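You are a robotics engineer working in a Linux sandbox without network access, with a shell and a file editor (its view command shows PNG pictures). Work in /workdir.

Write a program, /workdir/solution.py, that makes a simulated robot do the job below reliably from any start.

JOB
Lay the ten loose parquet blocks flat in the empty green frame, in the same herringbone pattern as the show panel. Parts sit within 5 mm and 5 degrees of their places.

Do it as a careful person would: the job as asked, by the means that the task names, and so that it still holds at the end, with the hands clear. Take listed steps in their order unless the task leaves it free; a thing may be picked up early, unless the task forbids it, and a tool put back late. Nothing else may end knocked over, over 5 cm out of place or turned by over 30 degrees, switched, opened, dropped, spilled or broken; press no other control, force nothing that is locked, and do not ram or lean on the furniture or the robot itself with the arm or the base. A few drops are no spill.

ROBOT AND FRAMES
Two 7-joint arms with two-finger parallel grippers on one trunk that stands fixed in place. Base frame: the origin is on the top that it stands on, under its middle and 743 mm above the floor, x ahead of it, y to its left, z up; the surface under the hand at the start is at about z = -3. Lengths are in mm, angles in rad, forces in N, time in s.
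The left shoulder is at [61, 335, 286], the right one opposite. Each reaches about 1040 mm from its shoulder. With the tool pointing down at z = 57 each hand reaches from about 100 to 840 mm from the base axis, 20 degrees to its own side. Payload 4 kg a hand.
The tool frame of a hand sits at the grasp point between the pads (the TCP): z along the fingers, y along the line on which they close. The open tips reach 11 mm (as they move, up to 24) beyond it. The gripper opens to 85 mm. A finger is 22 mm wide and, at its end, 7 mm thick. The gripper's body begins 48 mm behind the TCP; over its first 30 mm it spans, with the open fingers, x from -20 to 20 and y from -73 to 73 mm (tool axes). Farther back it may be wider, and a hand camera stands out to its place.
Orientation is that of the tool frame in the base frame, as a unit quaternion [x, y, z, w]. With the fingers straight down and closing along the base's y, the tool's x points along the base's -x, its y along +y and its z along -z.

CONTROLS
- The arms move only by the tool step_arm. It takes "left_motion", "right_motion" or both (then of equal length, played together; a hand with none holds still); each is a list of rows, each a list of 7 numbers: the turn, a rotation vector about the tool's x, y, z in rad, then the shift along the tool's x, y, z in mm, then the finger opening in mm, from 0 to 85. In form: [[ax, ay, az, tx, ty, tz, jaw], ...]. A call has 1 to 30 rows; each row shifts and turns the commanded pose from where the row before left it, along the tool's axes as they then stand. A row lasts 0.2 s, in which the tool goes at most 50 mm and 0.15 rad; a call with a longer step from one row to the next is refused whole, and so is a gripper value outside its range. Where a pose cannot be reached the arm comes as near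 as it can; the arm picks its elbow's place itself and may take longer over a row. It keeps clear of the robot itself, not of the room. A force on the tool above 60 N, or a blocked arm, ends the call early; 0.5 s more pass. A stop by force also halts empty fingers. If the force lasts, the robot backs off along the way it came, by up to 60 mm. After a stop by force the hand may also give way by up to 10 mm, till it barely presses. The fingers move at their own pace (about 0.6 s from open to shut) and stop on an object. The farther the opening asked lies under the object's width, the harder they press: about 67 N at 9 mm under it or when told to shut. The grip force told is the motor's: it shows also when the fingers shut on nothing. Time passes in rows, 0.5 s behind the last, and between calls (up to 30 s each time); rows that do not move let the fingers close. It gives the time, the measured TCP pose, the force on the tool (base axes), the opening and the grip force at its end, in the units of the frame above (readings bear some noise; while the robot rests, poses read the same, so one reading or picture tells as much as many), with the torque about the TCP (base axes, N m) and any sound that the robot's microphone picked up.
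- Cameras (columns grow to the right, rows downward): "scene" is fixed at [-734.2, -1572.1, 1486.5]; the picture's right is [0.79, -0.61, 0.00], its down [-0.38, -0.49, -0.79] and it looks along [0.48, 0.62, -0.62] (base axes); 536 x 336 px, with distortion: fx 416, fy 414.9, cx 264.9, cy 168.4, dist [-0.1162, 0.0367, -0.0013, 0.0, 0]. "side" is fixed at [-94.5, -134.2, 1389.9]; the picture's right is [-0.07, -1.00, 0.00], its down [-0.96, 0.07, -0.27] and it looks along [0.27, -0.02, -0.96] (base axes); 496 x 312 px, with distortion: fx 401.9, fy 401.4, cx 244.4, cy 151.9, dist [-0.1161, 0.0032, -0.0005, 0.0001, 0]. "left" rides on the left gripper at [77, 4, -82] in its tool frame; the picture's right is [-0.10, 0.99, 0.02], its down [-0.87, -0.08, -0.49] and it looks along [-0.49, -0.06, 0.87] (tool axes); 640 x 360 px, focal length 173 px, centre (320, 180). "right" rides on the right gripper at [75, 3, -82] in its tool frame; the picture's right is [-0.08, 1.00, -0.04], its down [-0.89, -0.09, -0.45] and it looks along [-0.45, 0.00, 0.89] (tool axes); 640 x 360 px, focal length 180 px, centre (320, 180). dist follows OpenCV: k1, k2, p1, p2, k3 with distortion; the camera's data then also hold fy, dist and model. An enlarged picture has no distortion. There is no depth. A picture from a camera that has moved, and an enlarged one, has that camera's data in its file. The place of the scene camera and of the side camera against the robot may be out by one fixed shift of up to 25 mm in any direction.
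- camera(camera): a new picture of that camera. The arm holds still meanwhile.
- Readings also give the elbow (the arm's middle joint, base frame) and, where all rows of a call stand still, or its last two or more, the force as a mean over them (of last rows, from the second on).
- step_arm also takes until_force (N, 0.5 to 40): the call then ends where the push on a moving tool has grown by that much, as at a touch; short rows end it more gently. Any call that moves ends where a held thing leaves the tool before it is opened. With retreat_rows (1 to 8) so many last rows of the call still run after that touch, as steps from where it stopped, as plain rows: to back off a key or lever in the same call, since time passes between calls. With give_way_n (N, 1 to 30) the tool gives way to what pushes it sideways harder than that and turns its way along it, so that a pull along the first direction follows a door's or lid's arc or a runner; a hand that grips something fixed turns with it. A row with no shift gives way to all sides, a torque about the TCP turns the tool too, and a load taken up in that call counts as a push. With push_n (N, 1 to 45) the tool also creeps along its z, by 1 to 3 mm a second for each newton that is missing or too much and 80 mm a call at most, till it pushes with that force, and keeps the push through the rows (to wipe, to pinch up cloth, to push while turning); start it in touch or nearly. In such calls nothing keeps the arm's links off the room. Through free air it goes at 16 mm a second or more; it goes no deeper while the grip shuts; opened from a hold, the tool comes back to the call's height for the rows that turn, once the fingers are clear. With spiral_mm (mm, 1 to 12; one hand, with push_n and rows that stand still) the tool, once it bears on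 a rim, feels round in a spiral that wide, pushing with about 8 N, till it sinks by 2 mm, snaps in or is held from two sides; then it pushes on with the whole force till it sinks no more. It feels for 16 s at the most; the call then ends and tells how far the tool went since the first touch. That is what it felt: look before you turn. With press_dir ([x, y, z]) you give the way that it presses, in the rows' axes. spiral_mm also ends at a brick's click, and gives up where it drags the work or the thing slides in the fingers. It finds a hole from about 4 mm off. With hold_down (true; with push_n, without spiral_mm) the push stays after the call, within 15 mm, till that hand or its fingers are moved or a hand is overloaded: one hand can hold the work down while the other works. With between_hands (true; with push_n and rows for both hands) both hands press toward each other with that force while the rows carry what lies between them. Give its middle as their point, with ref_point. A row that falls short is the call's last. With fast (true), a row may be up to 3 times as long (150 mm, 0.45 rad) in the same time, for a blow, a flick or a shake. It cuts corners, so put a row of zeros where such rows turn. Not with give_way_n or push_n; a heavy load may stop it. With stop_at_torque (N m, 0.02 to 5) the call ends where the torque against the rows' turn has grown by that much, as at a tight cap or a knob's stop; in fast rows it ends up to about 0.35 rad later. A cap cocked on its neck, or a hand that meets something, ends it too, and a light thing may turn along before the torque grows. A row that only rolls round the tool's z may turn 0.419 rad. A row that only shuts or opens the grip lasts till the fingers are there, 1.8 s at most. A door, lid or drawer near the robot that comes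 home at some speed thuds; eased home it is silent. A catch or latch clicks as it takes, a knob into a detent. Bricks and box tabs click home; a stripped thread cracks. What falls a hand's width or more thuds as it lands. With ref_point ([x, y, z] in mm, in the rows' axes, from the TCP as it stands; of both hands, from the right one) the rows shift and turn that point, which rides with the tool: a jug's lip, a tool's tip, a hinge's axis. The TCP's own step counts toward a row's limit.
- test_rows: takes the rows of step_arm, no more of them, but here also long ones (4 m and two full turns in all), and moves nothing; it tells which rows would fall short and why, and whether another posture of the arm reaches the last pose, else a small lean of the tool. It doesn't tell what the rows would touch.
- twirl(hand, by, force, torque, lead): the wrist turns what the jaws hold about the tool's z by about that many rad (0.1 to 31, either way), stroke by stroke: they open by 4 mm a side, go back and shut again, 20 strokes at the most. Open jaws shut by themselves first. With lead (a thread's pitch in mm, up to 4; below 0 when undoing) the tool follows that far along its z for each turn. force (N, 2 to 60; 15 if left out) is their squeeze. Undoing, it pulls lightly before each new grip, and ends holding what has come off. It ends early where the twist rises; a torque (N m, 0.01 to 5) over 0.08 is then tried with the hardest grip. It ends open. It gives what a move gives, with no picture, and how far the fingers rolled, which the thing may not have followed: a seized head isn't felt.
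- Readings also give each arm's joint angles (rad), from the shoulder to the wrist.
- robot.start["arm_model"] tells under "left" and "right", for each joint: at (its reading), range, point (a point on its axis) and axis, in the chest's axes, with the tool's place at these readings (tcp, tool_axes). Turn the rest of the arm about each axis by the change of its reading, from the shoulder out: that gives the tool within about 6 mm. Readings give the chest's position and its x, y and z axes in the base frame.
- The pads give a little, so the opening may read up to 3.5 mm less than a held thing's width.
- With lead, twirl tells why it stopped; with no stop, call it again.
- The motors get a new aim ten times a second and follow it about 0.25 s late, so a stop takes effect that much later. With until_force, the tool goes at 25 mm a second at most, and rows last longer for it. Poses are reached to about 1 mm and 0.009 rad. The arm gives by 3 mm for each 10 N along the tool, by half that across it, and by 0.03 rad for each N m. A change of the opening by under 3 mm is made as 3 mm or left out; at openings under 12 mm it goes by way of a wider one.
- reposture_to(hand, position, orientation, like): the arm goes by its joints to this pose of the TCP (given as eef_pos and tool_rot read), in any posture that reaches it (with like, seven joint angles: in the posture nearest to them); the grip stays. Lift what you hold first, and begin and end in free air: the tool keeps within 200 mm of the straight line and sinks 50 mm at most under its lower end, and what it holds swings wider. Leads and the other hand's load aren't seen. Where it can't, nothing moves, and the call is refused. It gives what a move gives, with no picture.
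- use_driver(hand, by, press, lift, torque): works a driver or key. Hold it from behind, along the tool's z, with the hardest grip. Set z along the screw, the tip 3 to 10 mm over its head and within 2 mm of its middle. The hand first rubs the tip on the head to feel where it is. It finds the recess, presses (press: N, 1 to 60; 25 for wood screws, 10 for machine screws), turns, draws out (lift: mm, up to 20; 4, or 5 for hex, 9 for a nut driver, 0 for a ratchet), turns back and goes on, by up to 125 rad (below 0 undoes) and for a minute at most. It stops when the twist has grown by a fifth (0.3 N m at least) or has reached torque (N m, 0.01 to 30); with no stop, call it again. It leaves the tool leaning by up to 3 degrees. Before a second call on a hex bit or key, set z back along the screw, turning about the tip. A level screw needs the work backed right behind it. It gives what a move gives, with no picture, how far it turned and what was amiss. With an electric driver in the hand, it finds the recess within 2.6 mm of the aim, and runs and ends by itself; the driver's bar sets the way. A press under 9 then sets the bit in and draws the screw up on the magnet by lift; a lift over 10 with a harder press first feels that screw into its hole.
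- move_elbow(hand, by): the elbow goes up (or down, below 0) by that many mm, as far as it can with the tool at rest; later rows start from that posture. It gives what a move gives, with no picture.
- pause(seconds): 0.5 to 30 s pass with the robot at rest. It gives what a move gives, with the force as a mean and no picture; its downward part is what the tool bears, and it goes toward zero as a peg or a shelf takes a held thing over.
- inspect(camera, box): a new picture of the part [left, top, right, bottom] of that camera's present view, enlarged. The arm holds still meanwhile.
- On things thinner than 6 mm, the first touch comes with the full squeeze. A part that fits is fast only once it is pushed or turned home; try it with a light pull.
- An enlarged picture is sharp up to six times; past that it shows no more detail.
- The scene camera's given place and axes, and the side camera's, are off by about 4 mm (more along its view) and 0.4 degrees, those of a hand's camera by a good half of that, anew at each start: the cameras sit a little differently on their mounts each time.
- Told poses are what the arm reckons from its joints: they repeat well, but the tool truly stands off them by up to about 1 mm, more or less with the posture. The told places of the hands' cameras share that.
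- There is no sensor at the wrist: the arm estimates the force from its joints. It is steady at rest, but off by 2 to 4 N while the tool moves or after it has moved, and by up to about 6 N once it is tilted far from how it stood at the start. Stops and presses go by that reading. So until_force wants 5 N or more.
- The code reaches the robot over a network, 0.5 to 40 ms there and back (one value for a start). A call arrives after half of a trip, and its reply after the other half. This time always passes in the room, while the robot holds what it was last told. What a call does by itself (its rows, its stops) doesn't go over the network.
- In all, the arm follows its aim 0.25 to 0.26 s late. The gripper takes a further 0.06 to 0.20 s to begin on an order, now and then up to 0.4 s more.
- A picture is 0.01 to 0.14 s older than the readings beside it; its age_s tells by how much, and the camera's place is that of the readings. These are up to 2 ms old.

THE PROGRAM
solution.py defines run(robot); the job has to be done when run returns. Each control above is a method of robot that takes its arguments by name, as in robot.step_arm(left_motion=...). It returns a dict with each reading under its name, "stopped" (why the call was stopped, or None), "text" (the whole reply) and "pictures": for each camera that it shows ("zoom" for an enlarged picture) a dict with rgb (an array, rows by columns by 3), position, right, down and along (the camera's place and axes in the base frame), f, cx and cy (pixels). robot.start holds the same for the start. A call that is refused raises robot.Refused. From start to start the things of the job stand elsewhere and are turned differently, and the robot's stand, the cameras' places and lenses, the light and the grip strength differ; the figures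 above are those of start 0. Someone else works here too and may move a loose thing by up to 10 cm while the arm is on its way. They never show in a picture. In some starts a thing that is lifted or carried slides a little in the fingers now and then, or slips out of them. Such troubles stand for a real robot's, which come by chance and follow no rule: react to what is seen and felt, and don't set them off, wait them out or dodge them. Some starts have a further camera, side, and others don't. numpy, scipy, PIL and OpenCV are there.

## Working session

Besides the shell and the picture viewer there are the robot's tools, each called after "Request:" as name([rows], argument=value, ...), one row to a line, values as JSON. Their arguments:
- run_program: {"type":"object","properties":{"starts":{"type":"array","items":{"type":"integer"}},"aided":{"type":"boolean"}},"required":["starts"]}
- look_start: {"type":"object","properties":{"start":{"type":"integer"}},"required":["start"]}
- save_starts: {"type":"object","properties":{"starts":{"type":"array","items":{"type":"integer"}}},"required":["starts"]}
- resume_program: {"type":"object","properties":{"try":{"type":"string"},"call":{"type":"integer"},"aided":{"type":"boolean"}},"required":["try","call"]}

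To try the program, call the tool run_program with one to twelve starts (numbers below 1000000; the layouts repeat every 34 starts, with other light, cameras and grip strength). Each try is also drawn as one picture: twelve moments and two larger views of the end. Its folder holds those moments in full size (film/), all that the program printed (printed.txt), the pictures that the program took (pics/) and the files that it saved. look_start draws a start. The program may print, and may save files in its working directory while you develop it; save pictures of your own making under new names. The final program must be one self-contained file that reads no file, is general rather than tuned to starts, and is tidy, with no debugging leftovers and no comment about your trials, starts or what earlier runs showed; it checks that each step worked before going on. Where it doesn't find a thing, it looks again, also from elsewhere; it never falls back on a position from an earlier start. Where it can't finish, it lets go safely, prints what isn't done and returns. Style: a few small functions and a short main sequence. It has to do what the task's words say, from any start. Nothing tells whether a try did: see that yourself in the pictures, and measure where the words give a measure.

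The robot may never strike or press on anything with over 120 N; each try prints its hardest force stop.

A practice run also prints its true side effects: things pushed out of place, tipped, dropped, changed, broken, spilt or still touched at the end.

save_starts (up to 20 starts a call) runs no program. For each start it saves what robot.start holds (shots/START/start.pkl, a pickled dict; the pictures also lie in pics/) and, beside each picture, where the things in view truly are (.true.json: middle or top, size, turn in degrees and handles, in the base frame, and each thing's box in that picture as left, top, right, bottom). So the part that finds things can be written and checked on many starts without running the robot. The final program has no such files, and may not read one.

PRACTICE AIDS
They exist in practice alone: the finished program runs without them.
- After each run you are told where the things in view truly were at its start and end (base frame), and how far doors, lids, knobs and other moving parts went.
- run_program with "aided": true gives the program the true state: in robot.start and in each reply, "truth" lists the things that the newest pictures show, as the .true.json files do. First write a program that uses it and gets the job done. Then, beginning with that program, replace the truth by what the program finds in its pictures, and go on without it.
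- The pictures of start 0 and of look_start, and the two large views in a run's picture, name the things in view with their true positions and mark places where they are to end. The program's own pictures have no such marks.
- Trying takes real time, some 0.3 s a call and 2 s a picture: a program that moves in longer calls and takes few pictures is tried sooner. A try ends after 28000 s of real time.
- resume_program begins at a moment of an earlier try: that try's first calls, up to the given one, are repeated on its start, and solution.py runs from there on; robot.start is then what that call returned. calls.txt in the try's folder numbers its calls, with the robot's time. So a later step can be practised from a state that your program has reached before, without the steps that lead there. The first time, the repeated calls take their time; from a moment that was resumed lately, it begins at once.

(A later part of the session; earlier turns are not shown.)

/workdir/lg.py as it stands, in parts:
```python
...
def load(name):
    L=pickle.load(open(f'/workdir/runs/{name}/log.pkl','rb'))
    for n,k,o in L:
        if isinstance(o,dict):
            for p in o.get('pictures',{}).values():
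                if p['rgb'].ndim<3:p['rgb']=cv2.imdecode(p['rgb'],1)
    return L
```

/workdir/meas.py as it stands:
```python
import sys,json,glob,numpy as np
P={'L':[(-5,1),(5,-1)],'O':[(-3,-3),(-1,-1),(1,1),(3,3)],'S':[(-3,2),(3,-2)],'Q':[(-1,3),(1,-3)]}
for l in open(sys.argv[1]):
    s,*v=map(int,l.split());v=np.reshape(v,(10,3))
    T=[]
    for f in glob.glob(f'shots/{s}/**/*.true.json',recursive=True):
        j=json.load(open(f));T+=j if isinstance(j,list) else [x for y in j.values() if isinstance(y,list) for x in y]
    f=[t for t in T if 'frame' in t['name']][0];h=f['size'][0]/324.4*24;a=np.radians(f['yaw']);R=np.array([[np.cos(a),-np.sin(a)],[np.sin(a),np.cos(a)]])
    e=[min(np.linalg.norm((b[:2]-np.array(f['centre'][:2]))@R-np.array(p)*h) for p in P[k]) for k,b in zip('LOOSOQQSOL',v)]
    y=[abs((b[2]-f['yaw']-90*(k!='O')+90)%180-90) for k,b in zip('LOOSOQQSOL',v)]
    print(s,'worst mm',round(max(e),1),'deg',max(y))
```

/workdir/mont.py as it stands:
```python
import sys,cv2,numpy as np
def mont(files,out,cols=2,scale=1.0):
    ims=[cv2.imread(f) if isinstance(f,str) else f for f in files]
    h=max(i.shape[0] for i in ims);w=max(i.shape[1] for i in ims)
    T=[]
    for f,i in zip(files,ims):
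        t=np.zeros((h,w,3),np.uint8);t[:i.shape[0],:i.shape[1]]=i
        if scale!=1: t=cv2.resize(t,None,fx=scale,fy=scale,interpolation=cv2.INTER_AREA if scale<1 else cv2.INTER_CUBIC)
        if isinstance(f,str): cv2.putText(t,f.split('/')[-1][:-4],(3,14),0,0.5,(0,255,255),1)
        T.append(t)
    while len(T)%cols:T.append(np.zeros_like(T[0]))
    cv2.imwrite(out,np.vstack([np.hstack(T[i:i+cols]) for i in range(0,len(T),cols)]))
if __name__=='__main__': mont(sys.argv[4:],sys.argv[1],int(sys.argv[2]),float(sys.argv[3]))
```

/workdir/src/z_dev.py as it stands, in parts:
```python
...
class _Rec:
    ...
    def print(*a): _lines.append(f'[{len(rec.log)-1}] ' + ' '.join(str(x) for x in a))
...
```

Request:
run_program(starts=[51003,51038,51077,51118,51157,51180,51209,51250,51286,51330,51368,51407])

```text
start 51003: the program ran to its end; ended at 478 s after 298 calls; force stops 0; side effects: none; picture: runs/022_start51003/film.png
truly, at the start (base frame, mm): long smoked oak block middle [186.0, 282.0, 3.0], turned -106.0 degrees; long oak block middle [115.0, -14.0, 3.0], turned 105.0 degrees; long oak block middle [733.0, -34.0, 3.0], turned 178.0 degrees; short smoked oak block middle [327.0, 241.0, 3.0], turned 121.0 degrees; long oak block middle [741.0, -100.0, 3.0], turned 179.0 degrees; square smoked oak block middle [199.0, 124.0, 3.0], turned 166.0 degrees; square smoked oak block middle [228.0, -221.0, 3.0], turned -30.0 degrees; short smoked oak block middle [225.0, 17.0, 3.0], turned -22.0 degrees; long oak block middle [781.0, -218.0, 3.0], turned 87.0 degrees; long smoked oak block middle [742.0, 98.0, 3.0], turned -93.0 degrees; show panel middle [472.0, -267.0, 132.0], turned 169.0 degrees; parquet frame middle [455.0,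 7.0, 5.0], turned 173.0 degrees
truly, at the end (base frame, mm): long smoked oak block middle [567.0, -29.0, 15.0], turned -97.0 degrees; long oak block middle [379.0, -52.0, 15.0], turned 174.0 degrees; long oak block middle [532.0, 68.0, 15.0], turned 173.0 degrees; short smoked oak block middle [394.0, 61.0, 15.0], turned 83.0 degrees; long oak block middle [482.0, 28.0, 15.0], turned 173.0 degrees; square smoked oak block middle [442.0, 79.0, 15.0], turned 83.0 degrees; square smoked oak block middle [472.0, -63.0, 15.0], turned -97.0 degrees; short smoked oak block middle [520.0, -45.0, 15.0], turned -97.0 degrees; long oak block middle [432.0, -12.0, 15.0], turned 173.0 degrees; long smoked oak block middle [347.0, 43.0, 15.0], turned -96.0 degrees; show panel middle [472.0, -267.0, 132.0], turned 169.0 degrees
All ten blocks are laid as the panel shows.

start 51038: the program ran to its end; ended at 518 s after 313 calls; force stops 0; side effects: none; picture: runs/022_start51038/film.png
truly, at the start (base frame, mm): long smoked oak block middle [244.0, 583.0, 5.0], turned 110.0 degrees; long oak block middle [4.0, 453.0, 5.0], turned 45.0 degrees; long oak block middle [142.0, 560.0, 5.0], turned -61.0 degrees; short smoked oak block middle [237.0, -39.0, 5.0], turned -96.0 degrees; long oak block middle [153.0, -118.0, 5.0], turned -82.0 degrees; square smoked oak block middle [355.0, 46.0, 5.0], turned -50.0 degrees; square smoked oak block middle [90.0, 100.0, 5.0], turned -73.0 degrees; short smoked oak block middle [550.0, -67.0, 5.0], turned -48.0 degrees; long oak block middle [385.0, 610.0, 5.0], turned -111.0 degrees; long smoked oak block middle [421.0, -104.0, 5.0], turned 82.0 degrees; wax carton middle [578.0, 884.0, 58.0], turned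 -80.0 degrees; show panel middle [579.0, 271.0, 133.0], turned -91.0 degrees; parquet frame middle [277.0, 254.0, 7.0], turned -84.0 degrees
truly, at the end (base frame, mm): long smoked oak block middle [265.0, 133.0, 17.0], turned 6.0 degrees; long oak block middle [355.0, 191.0, 17.0], turned -84.0 degrees; long oak block middle [198.0, 318.0, 17.0], turned 96.0 degrees; short smoked oak block middle [316.0, 331.0, 17.0], turned 6.0 degrees; long oak block middle [250.0, 276.0, 17.0], turned -84.0 degrees; square smoked oak block middle [208.0, 224.0, 17.0], turned 6.0 degrees; square smoked oak block middle [345.0, 287.0, 17.0], turned 6.0 degrees; short smoked oak block middle [236.0, 180.0, 17.0], turned 6.0 degrees; long oak block middle [302.0, 235.0, 17.0], turned -84.0 degrees; long smoked oak block middle [289.0, 376.0, 17.0], turned -174.0 degrees
All ten blocks are laid as the panel shows.

start 51077: the program ran to its end; ended at 490 s after 308 calls; force stops 0; side effects: none; picture: runs/022_start51077/film.png
truly, at the start (base frame, mm): long smoked oak block middle [500.0, 301.0, 2.0], turned -174.0 degrees; long oak block middle [84.0, 155.0, 2.0], turned -179.0 degrees; long oak block middle [59.0, -209.0, 2.0], turned -2.0 degrees; short smoked oak block middle [196.0, 366.0, 2.0], turned 50.0 degrees; long oak block middle [404.0, 434.0, 2.0], turned 51.0 degrees; square smoked oak block middle [276.0, -318.0, 2.0], turned 63.0 degrees; square smoked oak block middle [194.0, -341.0, 2.0], turned 14.0 degrees; short smoked oak block middle [637.0, -234.0, 2.0], turned 158.0 degrees; long oak block middle [439.0, -189.0, 2.0], turned 5.0 degrees; long smoked oak block middle [392.0, -330.0, 2.0], turned -66.0 degrees;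 show panel middle [573.0, 46.0, 123.0], turned -85.0 degrees; parquet frame middle [315.0, 12.0, 4.0], turned -87.0 degrees
truly, at the end (base frame, mm): long smoked oak block middle [295.0, -110.0, 15.0], turned -177.0 degrees; long oak block middle [339.0, -9.0, 15.0], turned 93.0 degrees; long oak block middle [392.0, -56.0, 15.0], turned 93.0 degrees; short smoked oak block middle [269.0, -61.0, 15.0], turned 3.0 degrees; long oak block middle [237.0, 83.0, 15.0], turned -87.0 degrees; square smoked oak block middle [242.0, -14.0, 15.0], turned 3.0 degrees; square smoked oak block middle [387.0, 42.0, 15.0], turned -177.0 degrees; short smoked oak block middle [359.0, 89.0, 15.0], turned -177.0 degrees; long oak block middle [288.0, 37.0, 15.0], turned 93.0 degrees; long smoked oak block middle [333.0, 136.0, 15.0], turned 3.0 degrees; show panel middle [573.0, 46.0, 123.0], turned -85.0 degrees; parquet frame middle [315.0, 12.0, 4.0], turned -87.0 degrees
All ten blocks are laid as the panel shows.

start 51118: the program ran to its end; ended at 838 s after 471 calls; force stops 0; side effects: none; picture: runs/022_start51118/film.png
truly, at the start (base frame, mm): long smoked oak block middle [183.0, -219.0, 5.0], turned 120.0 degrees; long oak block middle [776.0, 83.0, 5.0], turned -161.0 degrees; long oak block middle [210.0, 50.0, 5.0], turned -3.0 degrees; short smoked oak block middle [351.0, 214.0, 5.0], turned 50.0 degrees; long oak block middle [729.0, 246.0, 5.0], turned 20.0 degrees; square smoked oak block middle [113.0, 159.0, 5.0], turned 9.0 degrees; square smoked oak block middle [92.0, 17.0, 5.0], turned -22.0 degrees; short smoked oak block middle [651.0, -284.0, 5.0], turned 80.0 degrees; long oak block middle [195.0, -34.0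, 5.0], turned 174.0 degrees; long smoked oak block middle [769.0, -37.0, 5.0], turned 136.0 degrees; show panel middle [440.0, -251.0, 121.0], turned 176.0 degrees; parquet frame middle [480.0, -14.0, 7.0], turned 177.0 degrees
truly, at the end (base frame, mm): long smoked oak block middle [369.0, 15.0, 17.0], turned 87.0 degrees; long oak block middle [458.0, -35.0, 17.0], turned 177.0 degrees; long oak block middle [554.0, 52.0, 17.0], turned -3.0 degrees; short smoked oak block middle [549.0, -63.0, 17.0], turned -93.0 degrees; long oak block middle [408.0, -80.0, 17.0], turned -3.0 degrees; square smoked oak block middle [462.0, 56.0, 17.0], turned -93.0 degrees; square smoked oak block middle [502.0, -85.0, 17.0], turned 87.0 degrees; short smoked oak block middle [416.0, 35.0, 17.0], turned 87.0 degrees; long oak block middle [506.0, 9.0, 17.0], turned 177.0 degrees; long smoked oak block middle [595.0, -42.0, 17.0], turned 87.0 degrees; show panel middle [440.0, -251.0, 121.0], turned 176.0 degrees; parquet frame middle [480.0, -14.0, 7.0], turned 177.0 degrees
Looking again: a block slipped out of the right hand
Looking again: a block slipped out of the left hand
All ten blocks are laid as the panel shows.

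start 51157: the program ran to its end; ended at 598 s after 350 calls; force stops 0; side effects: none; picture: runs/022_start51157/film.png
truly, at the start (base frame, mm): long smoked oak block middle [147.0, -139.0, 10.0], turned 79.0 degrees; long oak block middle [152.0, 466.0, 10.0], turned 92.0 degrees; long oak block middle [619.0, 11.0, 10.0], turned 171.0 degrees; short smoked oak block middle [405.0, -69.0, 10.0], turned 127.0 degrees; long oak block middle [453.0, 546.0, 10.0], turned -111.0 degrees; square smoked oak block middle [257.0, -94.0, 10.0], turned 74.0 degrees; square smoked oak block middle [93.0, 56.0, 10.0], turned -123.0 degrees; short smoked oak block middle [255.0, 46.0, 10.0], turned -93.0 degrees; long oak block middle [670.0, 492.0, 10.0], turned -72.0 degrees; long smoked oak block middle [335.0, 598.0, 10.0], turned -4.0 degrees; parquet frame middle [394.0, 293.0, 12.0], turned -95.0 degrees; show panel middle [687.0, 216.0, 128.0], turned -98.0 degrees
truly, at the end (base frame, mm): long smoked oak block middle [427.0, 408.0, 22.0], turned 175.0 degrees; long oak block middle [414.0, 270.0, 22.0], turned 85.0 degrees; long oak block middle [458.0, 219.0, 22.0], turned -94.0 degrees; short smoked oak block middle [446.0, 360.0, 22.0], turned 175.0 degrees; long oak block middle [330.0, 369.0, 22.0], turned -95.0 degrees; square smoked oak block middle [322.0, 277.0, 22.0], turned 175.0 degrees; square smoked oak block middle [464.0, 312.0, 22.0], turned -5.0 degrees; short smoked oak block middle [341.0, 229.0, 22.0], turned -5.0 degrees; long oak block middle [372.0, 319.0, 22.0], turned -95.0 degrees; long smoked oak block middle [361.0, 179.0, 22.0], turned -4.0 degrees; parquet frame middle [394.0, 293.0, 12.0], turned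 -95.0 degrees; show panel middle [687.0, 216.0, 128.0], turned -98.0 degrees
All ten blocks are laid as the panel shows.

start 51180: the program ran to its end; ended at 1310 s after 664 calls; force stops 0; side effects: shed glide carton was pushed out of place; picture: runs/022_start51180/film.png
truly, at the start (base frame, mm): long smoked oak block middle [427.0, 483.0, 3.0], turned -146.0 degrees; long oak block middle [547.0, 105.0, 3.0], turned 50.0 degrees; long oak block middle [546.0, 257.0, 3.0], turned -166.0 degrees; short smoked oak block middle [52.0, 154.0, 3.0], turned 108.0 degrees; long oak block middle [167.0, -118.0, 3.0], turned 38.0 degrees; square smoked oak block middle [151.0, -7.0, 3.0], turned -73.0 degrees; square smoked oak block middle [317.0, -109.0, 3.0], turned -52.0 degrees; short smoked oak block middle [757.0, 192.0, 3.0], turned -5.0 degrees; long oak block middle [199.0, -297.0, 3.0], turned 47.0 degrees; long smoked oak block middle [-33.0, -138.0, 3.0], turned -152.0 degrees; show panel middle [531.0, -148.0, 132.0], turned -137.0 degrees; parquet frame middle [321.0, 116.0, 5.0], turned -139.0 degrees
truly, at the end (base frame, mm): long smoked oak block middle [426.0, 178.0, 15.0], turned 131.0 degrees; long oak block middle [315.0, 16.0, 15.0], turned 41.0 degrees; long oak block middle [323.0, 152.0, 15.0], turned -139.0 degrees; short smoked oak block middle [406.0, 129.0, 15.0], turned 131.0 degrees; long oak block middle [328.0, 218.0, 15.0], turned 41.0 degrees; square smoked oak block middle [386.0, 81.0, 15.0], turned -49.0 degrees; square smoked oak block middle [256.0, 156.0, 15.0], turned -49.0 degrees; short smoked oak block middle [236.0, 107.0, 15.0], turned -49.0 degrees; long oak block middle [319.0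, 85.0, 15.0], turned 41.0 degrees; long smoked oak block middle [216.0, 58.0, 15.0], turned -49.0 degrees; show panel middle [531.0, -148.0, 132.0], turned -137.0 degrees; glide carton middle [276.0, -311.0, 66.0], turned -180.0 degrees
Looking again: a block slipped out of the right hand
Looking again: a block is not where it was
Looking again: a block slipped out of the left hand
Looking again: the fingers met something above a block
Looking again: no block of the kind that comes next is seen
Looking again: a block slipped out of the left hand
Looking again: a block slipped out of the left hand
All ten blocks are laid as the panel shows.

start 51209: the program ran to its end; ended at 729 s after 438 calls; force stops 0; side effects: none; picture: runs/022_start51209/film.png
truly, at the start (base frame, mm): long smoked oak block middle [220.0, -65.0, 2.0], turned -154.0 degrees; long oak block middle [301.0, -211.0, 2.0], turned -17.0 degrees; long oak block middle [304.0, 448.0, 2.0], turned 69.0 degrees; short smoked oak block middle [139.0, 46.0, 2.0], turned 84.0 degrees; long oak block middle [545.0, 356.0, 2.0], turned 134.0 degrees; square smoked oak block middle [100.0, -116.0, 2.0], turned -178.0 degrees; square smoked oak block middle [341.0, -67.0, 2.0], turned -113.0 degrees; short smoked oak block middle [-57.0, 94.0, 2.0], turned 54.0 degrees; long oak block middle [650.0, 424.0, 2.0], turned -100.0 degrees; long smoked oak block middle [561.0, 547.0, 2.0], turned -122.0 degrees; show panel middle [601.0, -72.0, 132.0], turned -139.0 degrees; parquet frame middle [380.0, 180.0, 4.0], turned -139.0 degrees
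truly, at the end (base frame, mm): long smoked oak block middle [271.0, 118.0, 14.0], turned 131.0 degrees; long oak block middle [387.0, 286.0, 14.0], turned 41.0 degrees; long oak block middle [378.0, 148.0, 14.0], turned 41.0 degrees; short smoked oak block middle [469.0, 193.0, 14.0], turned 131.0 degrees; long oak block middle [382.0, 217.0, 14.0], turned -139.0 degrees; square smoked oak block middle [313.0, 221.0, 14.0], turned -49.0 degrees; square smoked oak block middle [449.0, 142.0, 14.0], turned 131.0 degrees; short smoked oak block middle [292.0, 170.0, 14.0], turned -49.0 degrees; long oak block middle [374.0, 76.0, 14.0], turned -139.0 degrees; long smoked oak block middle [489.0, 244.0, 14.0], turned 131.0 degrees; show panel middle [601.0, -72.0, 132.0], turned -139.0 degrees
Looking again: a block slipped out of the left hand
Looking again: a block is not where it was
Looking again: a block slipped out of the left hand
All ten blocks are laid as the panel shows.

start 51250: the program ran to its end; ended at 596 s after 380 calls; force stops 0; side effects: none; picture: runs/022_start51250/film.png
truly, at the start (base frame, mm): long smoked oak block middle [554.0, -134.0, 10.0], turned -45.0 degrees; long oak block middle [723.0, -264.0, 10.0], turned -12.0 degrees; long oak block middle [362.0, 239.0, 10.0], turned 21.0 degrees; short smoked oak block middle [128.0, 42.0, 10.0], turned -80.0 degrees; long oak block middle [222.0, 109.0, 10.0], turned -54.0 degrees; square smoked oak block middle [392.0, -529.0, 10.0], turned -3.0 degrees; square smoked oak block middle [460.0, -588.0, 10.0], turned -85.0 degrees; short smoked oak block middle [578.0, -331.0, 10.0], turned 150.0 degrees; long oak block middle [684.0, -440.0, 10.0], turned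 125.0 degrees; long smoked oak block middle [68.0, -162.0, 10.0], turned 83.0 degrees; show panel middle [608.0, 60.0, 143.0], turned -51.0 degrees; parquet frame middle [349.0, -152.0, 13.0], turned -51.0 degrees
truly, at the end (base frame, mm): long smoked oak block middle [409.0, -265.0, 23.0], turned -141.0 degrees; long oak block middle [455.0, -161.0, 23.0], turned -51.0 degrees; long oak block middle [382.0, -155.0, 23.0], turned -50.0 degrees; short smoked oak block middle [356.0, -241.0, 23.0], turned -141.0 degrees; long oak block middle [242.0, -141.0, 23.0], turned -51.0 degrees; square smoked oak block middle [389.0, -84.0, 23.0], turned 39.0 degrees; square smoked oak block middle [305.0, -219.0, 23.0], turned -141.0 degrees; short smoked oak block middle [339.0, -61.0, 23.0], turned -141.0 degrees; long oak block middle [312.0, -148.0, 23.0], turned 129.0 degrees; long smoked oak block middle [288.0, -38.0, 23.0], turned 39.0 degrees; show panel middle [608.0, 60.0, 143.0], turned -51.0 degrees
Looking again: a block slipped out of the right hand
All ten blocks are laid as the panel shows.

start 51286: the program ran to its end; ended at 465 s after 296 calls; force stops 0; side effects: none; picture: runs/022_start51286/film.png
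truly, at the start (base frame, mm): long smoked oak block middle [231.0, -256.0, 8.0], turned 124.0 degrees; long oak block middle [517.0, 497.0, 8.0], turned -109.0 degrees; long oak block middle [333.0, -53.0, 8.0], turned -92.0 degrees; short smoked oak block middle [158.0, -83.0, 8.0], turned 94.0 degrees; long oak block middle [215.0, 512.0, 8.0], turned 174.0 degrees; square smoked oak block middle [-23.0, -129.0, 8.0], turned 46.0 degrees; square smoked oak block middle [456.0, 55.0, 8.0], turned 88.0 degrees; short smoked oak block middle [79.0, 461.0, 8.0], turned -139.0 degrees; long oak block middle [490.0, -70.0, 8.0], turned -37.0 degrees; long smoked oak block middle [416.0, 580.0, 8.0], turned 90.0 degrees; show panel middle [610.0, 205.0, 127.0], turned -93.0 degrees; parquet frame middle [275.0, 220.0, 10.0], turned -93.0 degrees; glide carton middle [604.0, -366.0, 25.0], turned -136.0 degrees
truly, at the end (base frame, mm): long smoked oak block middle [306.0, 347.0, 21.0], turned 177.0 degrees; long oak block middle [348.0, 142.0, 21.0], turned -92.0 degrees; long oak block middle [249.0, 248.0, 21.0], turned -93.0 degrees; short smoked oak block middle [329.0, 296.0, 21.0], turned -3.0 degrees; long oak block middle [201.0, 301.0, 21.0], turned 87.0 degrees; square smoked oak block middle [351.0, 244.0, 21.0], turned 177.0 degrees; square smoked oak block middle [197.0, 199.0, 21.0], turned -3.0 degrees; short smoked oak block middle [220.0, 148.0, 21.0], turned 177.0 degrees; long oak block middle [298.0, 196.0, 21.0], turned -92.0 degrees; long smoked oak block middle [243.0, 95.0, 21.0], turned -3.0 degrees
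All ten blocks are laid as the panel shows.

start 51330: the program ran to its end; ended at 506 s after 316 calls; force stops 0; side effects: none; picture: runs/022_start51330/film.png
truly, at the start (base frame, mm): long smoked oak block middle [826.0, 5.0, 2.0], turned 74.0 degrees; long oak block middle [33.0, -101.0, 2.0], turned 4.0 degrees; long oak block middle [373.0, -206.0, 2.0], turned 1.0 degrees; short smoked oak block middle [788.0, -338.0, 2.0], turned 59.0 degrees; long oak block middle [684.0, -295.0, 2.0], turned 93.0 degrees; square smoked oak block middle [722.0, -63.0, 2.0], turned -40.0 degrees; square smoked oak block middle [582.0, 134.0, 2.0], turned 85.0 degrees; short smoked oak block middle [730.0, 67.0, 2.0], turned -53.0 degrees; long oak block middle [180.0, 222.0, 2.0], turned 8.0 degrees; long smoked oak block middle [142.0, 50.0, 2.0], turned -9.0 degrees; show panel middle [460.0, 291.0, 121.0], turned -3.0 degrees; parquet frame middle [457.0, -40.0, 4.0], turned -5.0 degrees
truly, at the end (base frame, mm): long smoked oak block middle [577.0, -77.0, 14.0], turned 85.0 degrees; long oak block middle [537.0, 28.0, 14.0], turned -6.0 degrees; long oak block middle [428.0, -64.0, 14.0], turned -5.0 degrees; short smoked oak block middle [386.0, 16.0, 14.0], turned 85.0 degrees; long oak block middle [375.0, -108.0, 14.0], turned 175.0 degrees; square smoked oak block middle [473.0, -117.0, 14.0], turned 85.0 degrees; square smoked oak block middle [437.0, 35.0, 14.0], turned 85.0 degrees; short smoked oak block middle [524.0, -97.0, 14.0], turned -95.0 degrees; long oak block middle [482.0, -19.0, 14.0], turned -5.0 degrees; long smoked oak block middle [335.0, -3.0, 14.0], turned -95.0 degrees; parquet frame middle [457.0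, -40.0, 4.0], turned -5.0 degrees
All ten blocks are laid as the panel shows.

start 51368: the program ran to its end; ended at 542 s after 326 calls; force stops 0; side effects: none; picture: runs/022_start51368/film.png
truly, at the start (base frame, mm): long smoked oak block middle [207.0, -72.0, 1.0], turned 51.0 degrees; long oak block middle [376.0, -138.0, 1.0], turned -13.0 degrees; long oak block middle [450.0, 474.0, 1.0], turned -137.0 degrees; short smoked oak block middle [321.0, 543.0, 1.0], turned -133.0 degrees; long oak block middle [505.0, 409.0, 1.0], turned -134.0 degrees; square smoked oak block middle [-14.0, 131.0, 1.0], turned -167.0 degrees; square smoked oak block middle [242.0, -269.0, 1.0], turned -134.0 degrees; short smoked oak block middle [181.0, 18.0, 1.0], turned -129.0 degrees; long oak block middle [734.0, 259.0, 1.0], turned -57.0 degrees; long smoked oak block middle [102.0, -114.0, 1.0], turned 110.0 degrees; show panel middle [574.0, 57.0, 125.0], turned -134.0 degrees; parquet frame middle [353.0, 191.0, 3.0], turned -129.0 degrees
truly, at the end (base frame, mm): long smoked oak block middle [446.0, 271.0, 13.0], turned 141.0 degrees; long oak block middle [357.0, 161.0, 13.0], turned -129.0 degrees; long oak block middle [350.0, 227.0, 13.0], turned -129.0 degrees; short smoked oak block middle [435.0, 220.0, 13.0], turned 141.0 degrees; long oak block middle [342.0, 294.0, 13.0], turned -129.0 degrees; square smoked oak block middle [425.0, 168.0, 13.0], turned 141.0 degrees; square smoked oak block middle [283.0, 219.0, 13.0], turned -39.0 degrees; short smoked oak block middle [272.0, 168.0, 13.0], turned 141.0 degrees; long oak block middle [366.0, 93.0, 13.0], turned -129.0 degrees; long smoked oak block middle [261.0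, 115.0, 13.0], turned 142.0 degrees; show panel middle [574.0, 57.0, 125.0], turned -134.0 degrees
Looking again: a block is not where it was
All ten blocks are laid as the panel shows.

start 51407: the program ran to its end; ended at 1280 s after 709 calls; force stops 0; side effects: none; picture: runs/022_start51407/film.png
truly, at the start (base frame, mm): long smoked oak block middle [145.0, -64.0, 9.0], turned 115.0 degrees; long oak block middle [537.0, 575.0, 9.0], turned -75.0 degrees; long oak block middle [203.0, 577.0, 9.0], turned -72.0 degrees; short smoked oak block middle [212.0, 24.0, 9.0], turned -94.0 degrees; long oak block middle [493.0, -88.0, 9.0], turned -21.0 degrees; square smoked oak block middle [240.0, -77.0, 9.0], turned -178.0 degrees; square smoked oak block middle [40.0, 127.0, 9.0], turned 87.0 degrees; short smoked oak block middle [331.0, 27.0, 9.0], turned -92.0 degrees; long oak block middle [478.0, 359.0, 9.0], turned -82.0 degrees; long smoked oak block middle [341.0, 628.0, 9.0], turned -121.0 degrees; parquet frame middle [305.0, 280.0, 11.0], turned -90.0 degrees; show panel middle [634.0, 260.0, 126.0], turned -92.0 degrees; wax carton middle [668.0, 877.0, 61.0], turned -86.0 degrees
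truly, at the end (base frame, mm): long smoked oak block middle [279.0, 155.0, 22.0], turned -180.0 degrees; long oak block middle [278.0, 307.0, 22.0], turned 90.0 degrees; long oak block middle [329.0, 257.0, 22.0], turned 90.0 degrees; short smoked oak block middle [254.0, 207.0, 22.0], turned 0.0 degrees; long oak block middle [228.0, 357.0, 22.0], turned 90.0 degrees; square smoked oak block middle [381.0, 308.0, 22.0], turned 0.0 degrees; square smoked oak block middle [228.0, 256.0, 22.0], turned -180.0 degrees; short smoked oak block middle [354.0, 358.0, 22.0], turned 0.0 degrees; long oak block middle [381.0, 206.0, 22.0], turned 90.0 degrees; long smoked oak block middle [329.0, 408.0, 22.0], turned -180.0 degrees
Looking again: a block slipped out of the left hand
Looking again: a block slipped out of the right hand
Looking again: a block slipped out of the left hand
Looking again: a block is not where it was
Looking again: a block slipped out of the right hand
Looking again: a block slipped out of the left hand
Looking again: a block slipped out of the right hand
Looking again: a block slipped out of the right hand
Looking again: a block slipped out of the left hand
All ten blocks are laid as the panel shows.
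```

```bash
cd /workdir; cat > m022.txt <<'E'
3 567 -29 -97 379 -52 174 532 68 173 394 61 83 482 28 173 442 79 83 472 -63 -97 520 -45 -97 432 -12 173 347 43 -96
4 265 133 6 355 191 -84 198 318 96 316 331 6 250 276 -84 208 224 6 345 287 6 236 180 6 302 235 -84 289 376 -174
9 295 -110 -177 339 -9 93 392 -56 93 269 -61 3 237 83 -87 242 -14 3 387 42 -177 359 89 -177 288 37 93 333 136 3
16 369 15 87 458 -35 177 554 52 -3 549 -63 -93 408 -80 -3 462 56 -93 502 -85 87 416 35 87 506 9 177 595 -42 87
21 427 408 175 414 270 85 458 219 -94 446 360 175 330 369 -95 322 277 175 464 312 -5 341 229 -5 372 319 -95 361 179 -4
10 426 178 131 315 16 41 323 152 -139 406 129 131 328 218 41 386 81 -49 256 156 -49 236 107 -49 319 85 41 216 58 -49
5 271 118 131 387 286 41 378 148 41 469 193 131 382 217 -139 313 221 -49 449 142 131 292 170 -49 374 76 -139 489 244 131
12 409 -265 -141 455 -161 -51 382 -155 -50 356 -241 -141 242 -141 -51 389 -84 39 305 -219 -141 339 -61 -141 312 -148 129 288 -38 39
14 306 347 177 348 142 -92 249 248 -93 329 296 -3 201 301 87 351 244 177 197 199 -3 220 148 177 298 196 -92 243 95 -3
24 577 -77 85 537 28 -6 428 -64 -5 386 16 85 375 -108 175 473 -117 85 437 35 85 524 -97 -95 482 -19 -5 335 -3 -95
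28 446 271 141 357 161 -129 350 227 -129 435 220 141 342 294 -129 425 168 141 283 219 -39 272 168 141 366 93 -129 261 115 142
33 279 155 -180 278 307 90 329 257 90 254 207 0 228 357 90 381 308 0 228 256 -180 354 358 0 381 206 90 329 408 -180
E
python3 meas.py m022.txt 2>&1 | tail -12 | tr '\n' ';'; python3 - <<'E'
import json,glob
for f in glob.glob('/workdir/shots/10/**/*.true.json',recursive=True):
    j=json.load(open(f));T=j if isinstance(j,list) else [x for y in j.values() if isinstance(y,list) for x in y]
    print([{k:t[k] for k in ('name','centre','size','yaw')} for t in T if 'glide' in t['name']])
import os
fs=sorted(glob.glob('/workdir/runs/022_start51180/pics/*.json'),key=lambda f:int(os.path.basename(f).split('_')[0]))
print(' '.join(f"{os.path.basename(f)[:5]}{[round(v) for v in p]}".replace(' ','') for f in fs for p in [json.load(open(f))['position']] if p[2]<330 and p[1]<-200))
E
```

```text
3 worst mm 3.1 deg 1.0;4 worst mm 2.6 deg 0.0;9 worst mm 3.3 deg 0.0;16 worst mm 3.0 deg 0.0;21 worst mm 2.6 deg 1.0;10 worst mm 3.4 deg 0.0;5 worst mm 3.0 deg 0.0;12 worst mm 3.0 deg 1.0;14 worst mm 3.2 deg 1.0;24 worst mm 3.3 deg 1.0;28 worst mm 3.9 deg 1.0;33 worst mm 3.1 deg 0.0;[]
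[]
[]
[]
140_l[-34,-219,239] 289_l[254,-240,169] 293_l[254,-238,133] 295_l[255,-239,111] 298_l[255,-239,169] 386_l[264,-338,179] 388_l[237,-450,208] 390_l[167,-484,254] 393_l[179,-323,226] 401_r[69,-482,237] 426_r[68,-545,238] 428_r[56,-513,211] 431_r[175,-575,254] 457_r[-13,-585,198] 459_r[68,-660,228] 462_r[139,-576,254] 465_r[113,-491,238] 591_l[-178,-222,169] 594_l[-176,-222,133] 596_l[-176,-222,112] 599_l[-176,-222,169]
```

```bash
cd /workdir/runs/022_start51180/pics; ls *.png | sort -n | awk -F_ '$1>365 && $1<480 || $1<26' | tr '\n' ' '; sed -n '394,408p;432,441p' ../calls.txt | awk '{printf "%s:%s:%s ", $1,$2, substr($4,1,3)}'; python3 ../../../mont.py /workdir/v/a.png 2 0.9 386_left.png 390_left.png 401_right.png 426_right.png 457_right.png 462_right.png
```

```text
000_left.png 000_right.png 000_scene.png 000_side.png 007_left.png 008_zoom.png 010_left.png 011_zoom.png 014_left.png 015_zoom.png 020_right.png 021_zoom.png 024_right.png 025_zoom.png 367_right.png 369_right.png 371_right.png 375_left.png 377_left.png 379_left.png 381_left.png 386_left.png 388_left.png 390_left.png 393_left.png 401_right.png 409_left.png 411_left.png 414_left.png 416_left.png 418_left.png 426_right.png 428_right.png 431_right.png 438_right.png 440_right.png 442_right.png 446_left.png 448_left.png 450_left.png 457_right.png 459_right.png 462_right.png 465_right.png 474_left.png 476_left.png 478_left.png 394:808.9:rep 395:813.8:rep 396:814.5:ste 397:814.5:cam 398:817.2:ste 399:817.3:cam 400:820.0:ste 401:820.0:cam 402:828.6:rep 403:841.1:rep 404:843.4:rep 405:845.7:rep 406:849.4:rep 407:849.4:cam 408:854.3:rep 432:916.1:cam 433:916.2:ins 434:916.3:tes 435:918.6:ste 436:918.6:cam 437:920.1:ste 438:920.1:cam 439:921.0:ste 440:922.0:ste 441:922.0:cam 
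```

View /workdir/v/a.png

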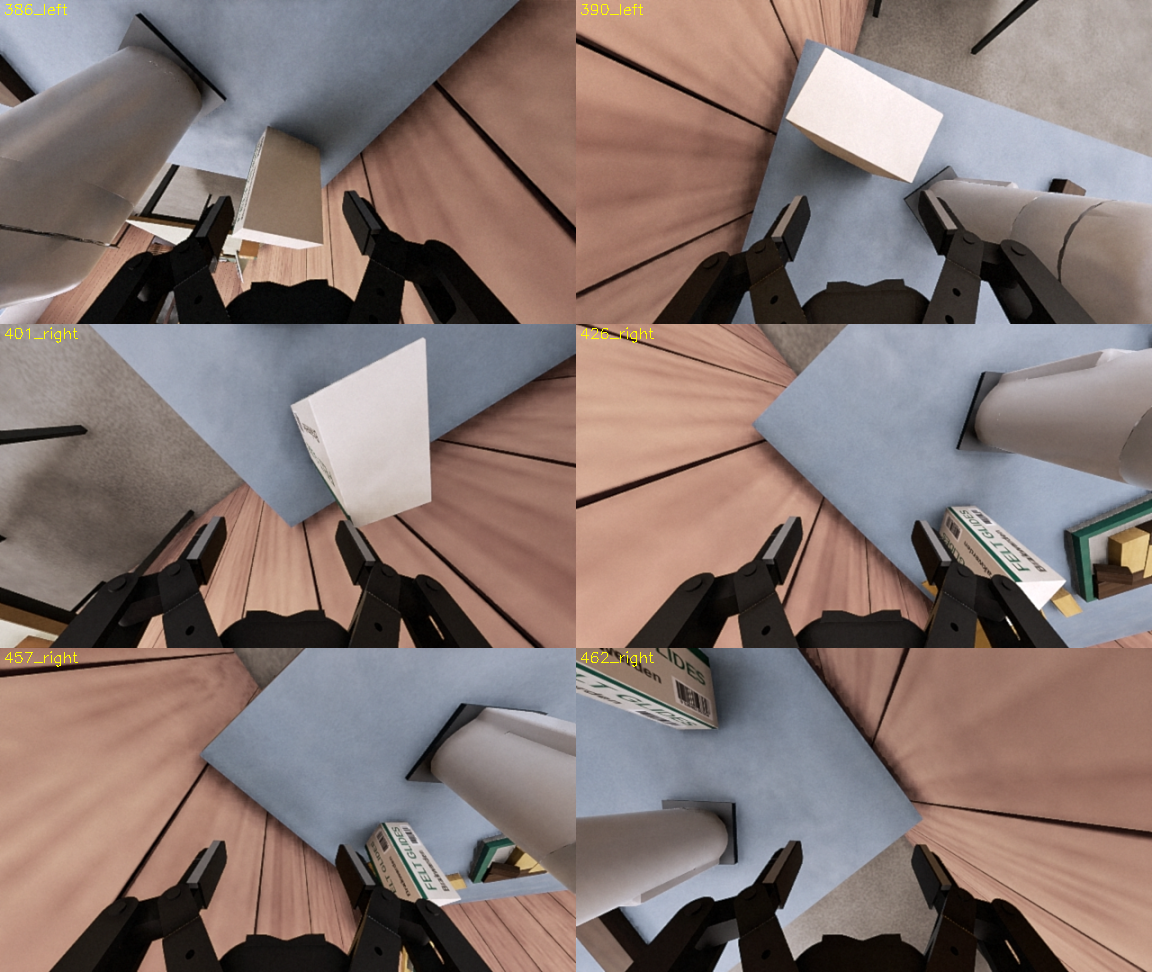

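```bash
cd /workdir; cd runs/022_start51180/pics; ls *.png | sort -n | awk -F_ '$1>296 && $1<367 || $1>478 && $1<540' | sed 's/.png//;s/eft//;s/ight//' | tr '\n' ' '; python3 ../../../mont.py /workdir/v/a.png 2 0.9 375_left.png 377_left.png 379_left.png 381_left.png
```

```text
298_l 302_l 315_l 316_zoom 319_l 321_l 324_l 328_l 331_l 333_l 337_r 339_r 341_r 345_l 347_l 349_l 351_l 359_l 361_l 363_l 480_l 483_l 484_zoom 487_l 489_l 492_l 495_l 504_l 505_zoom 508_l 510_l 513_l 518_l 520_l 522_l 526_r 528_r 530_r 534_l 536_l 538_l 
```

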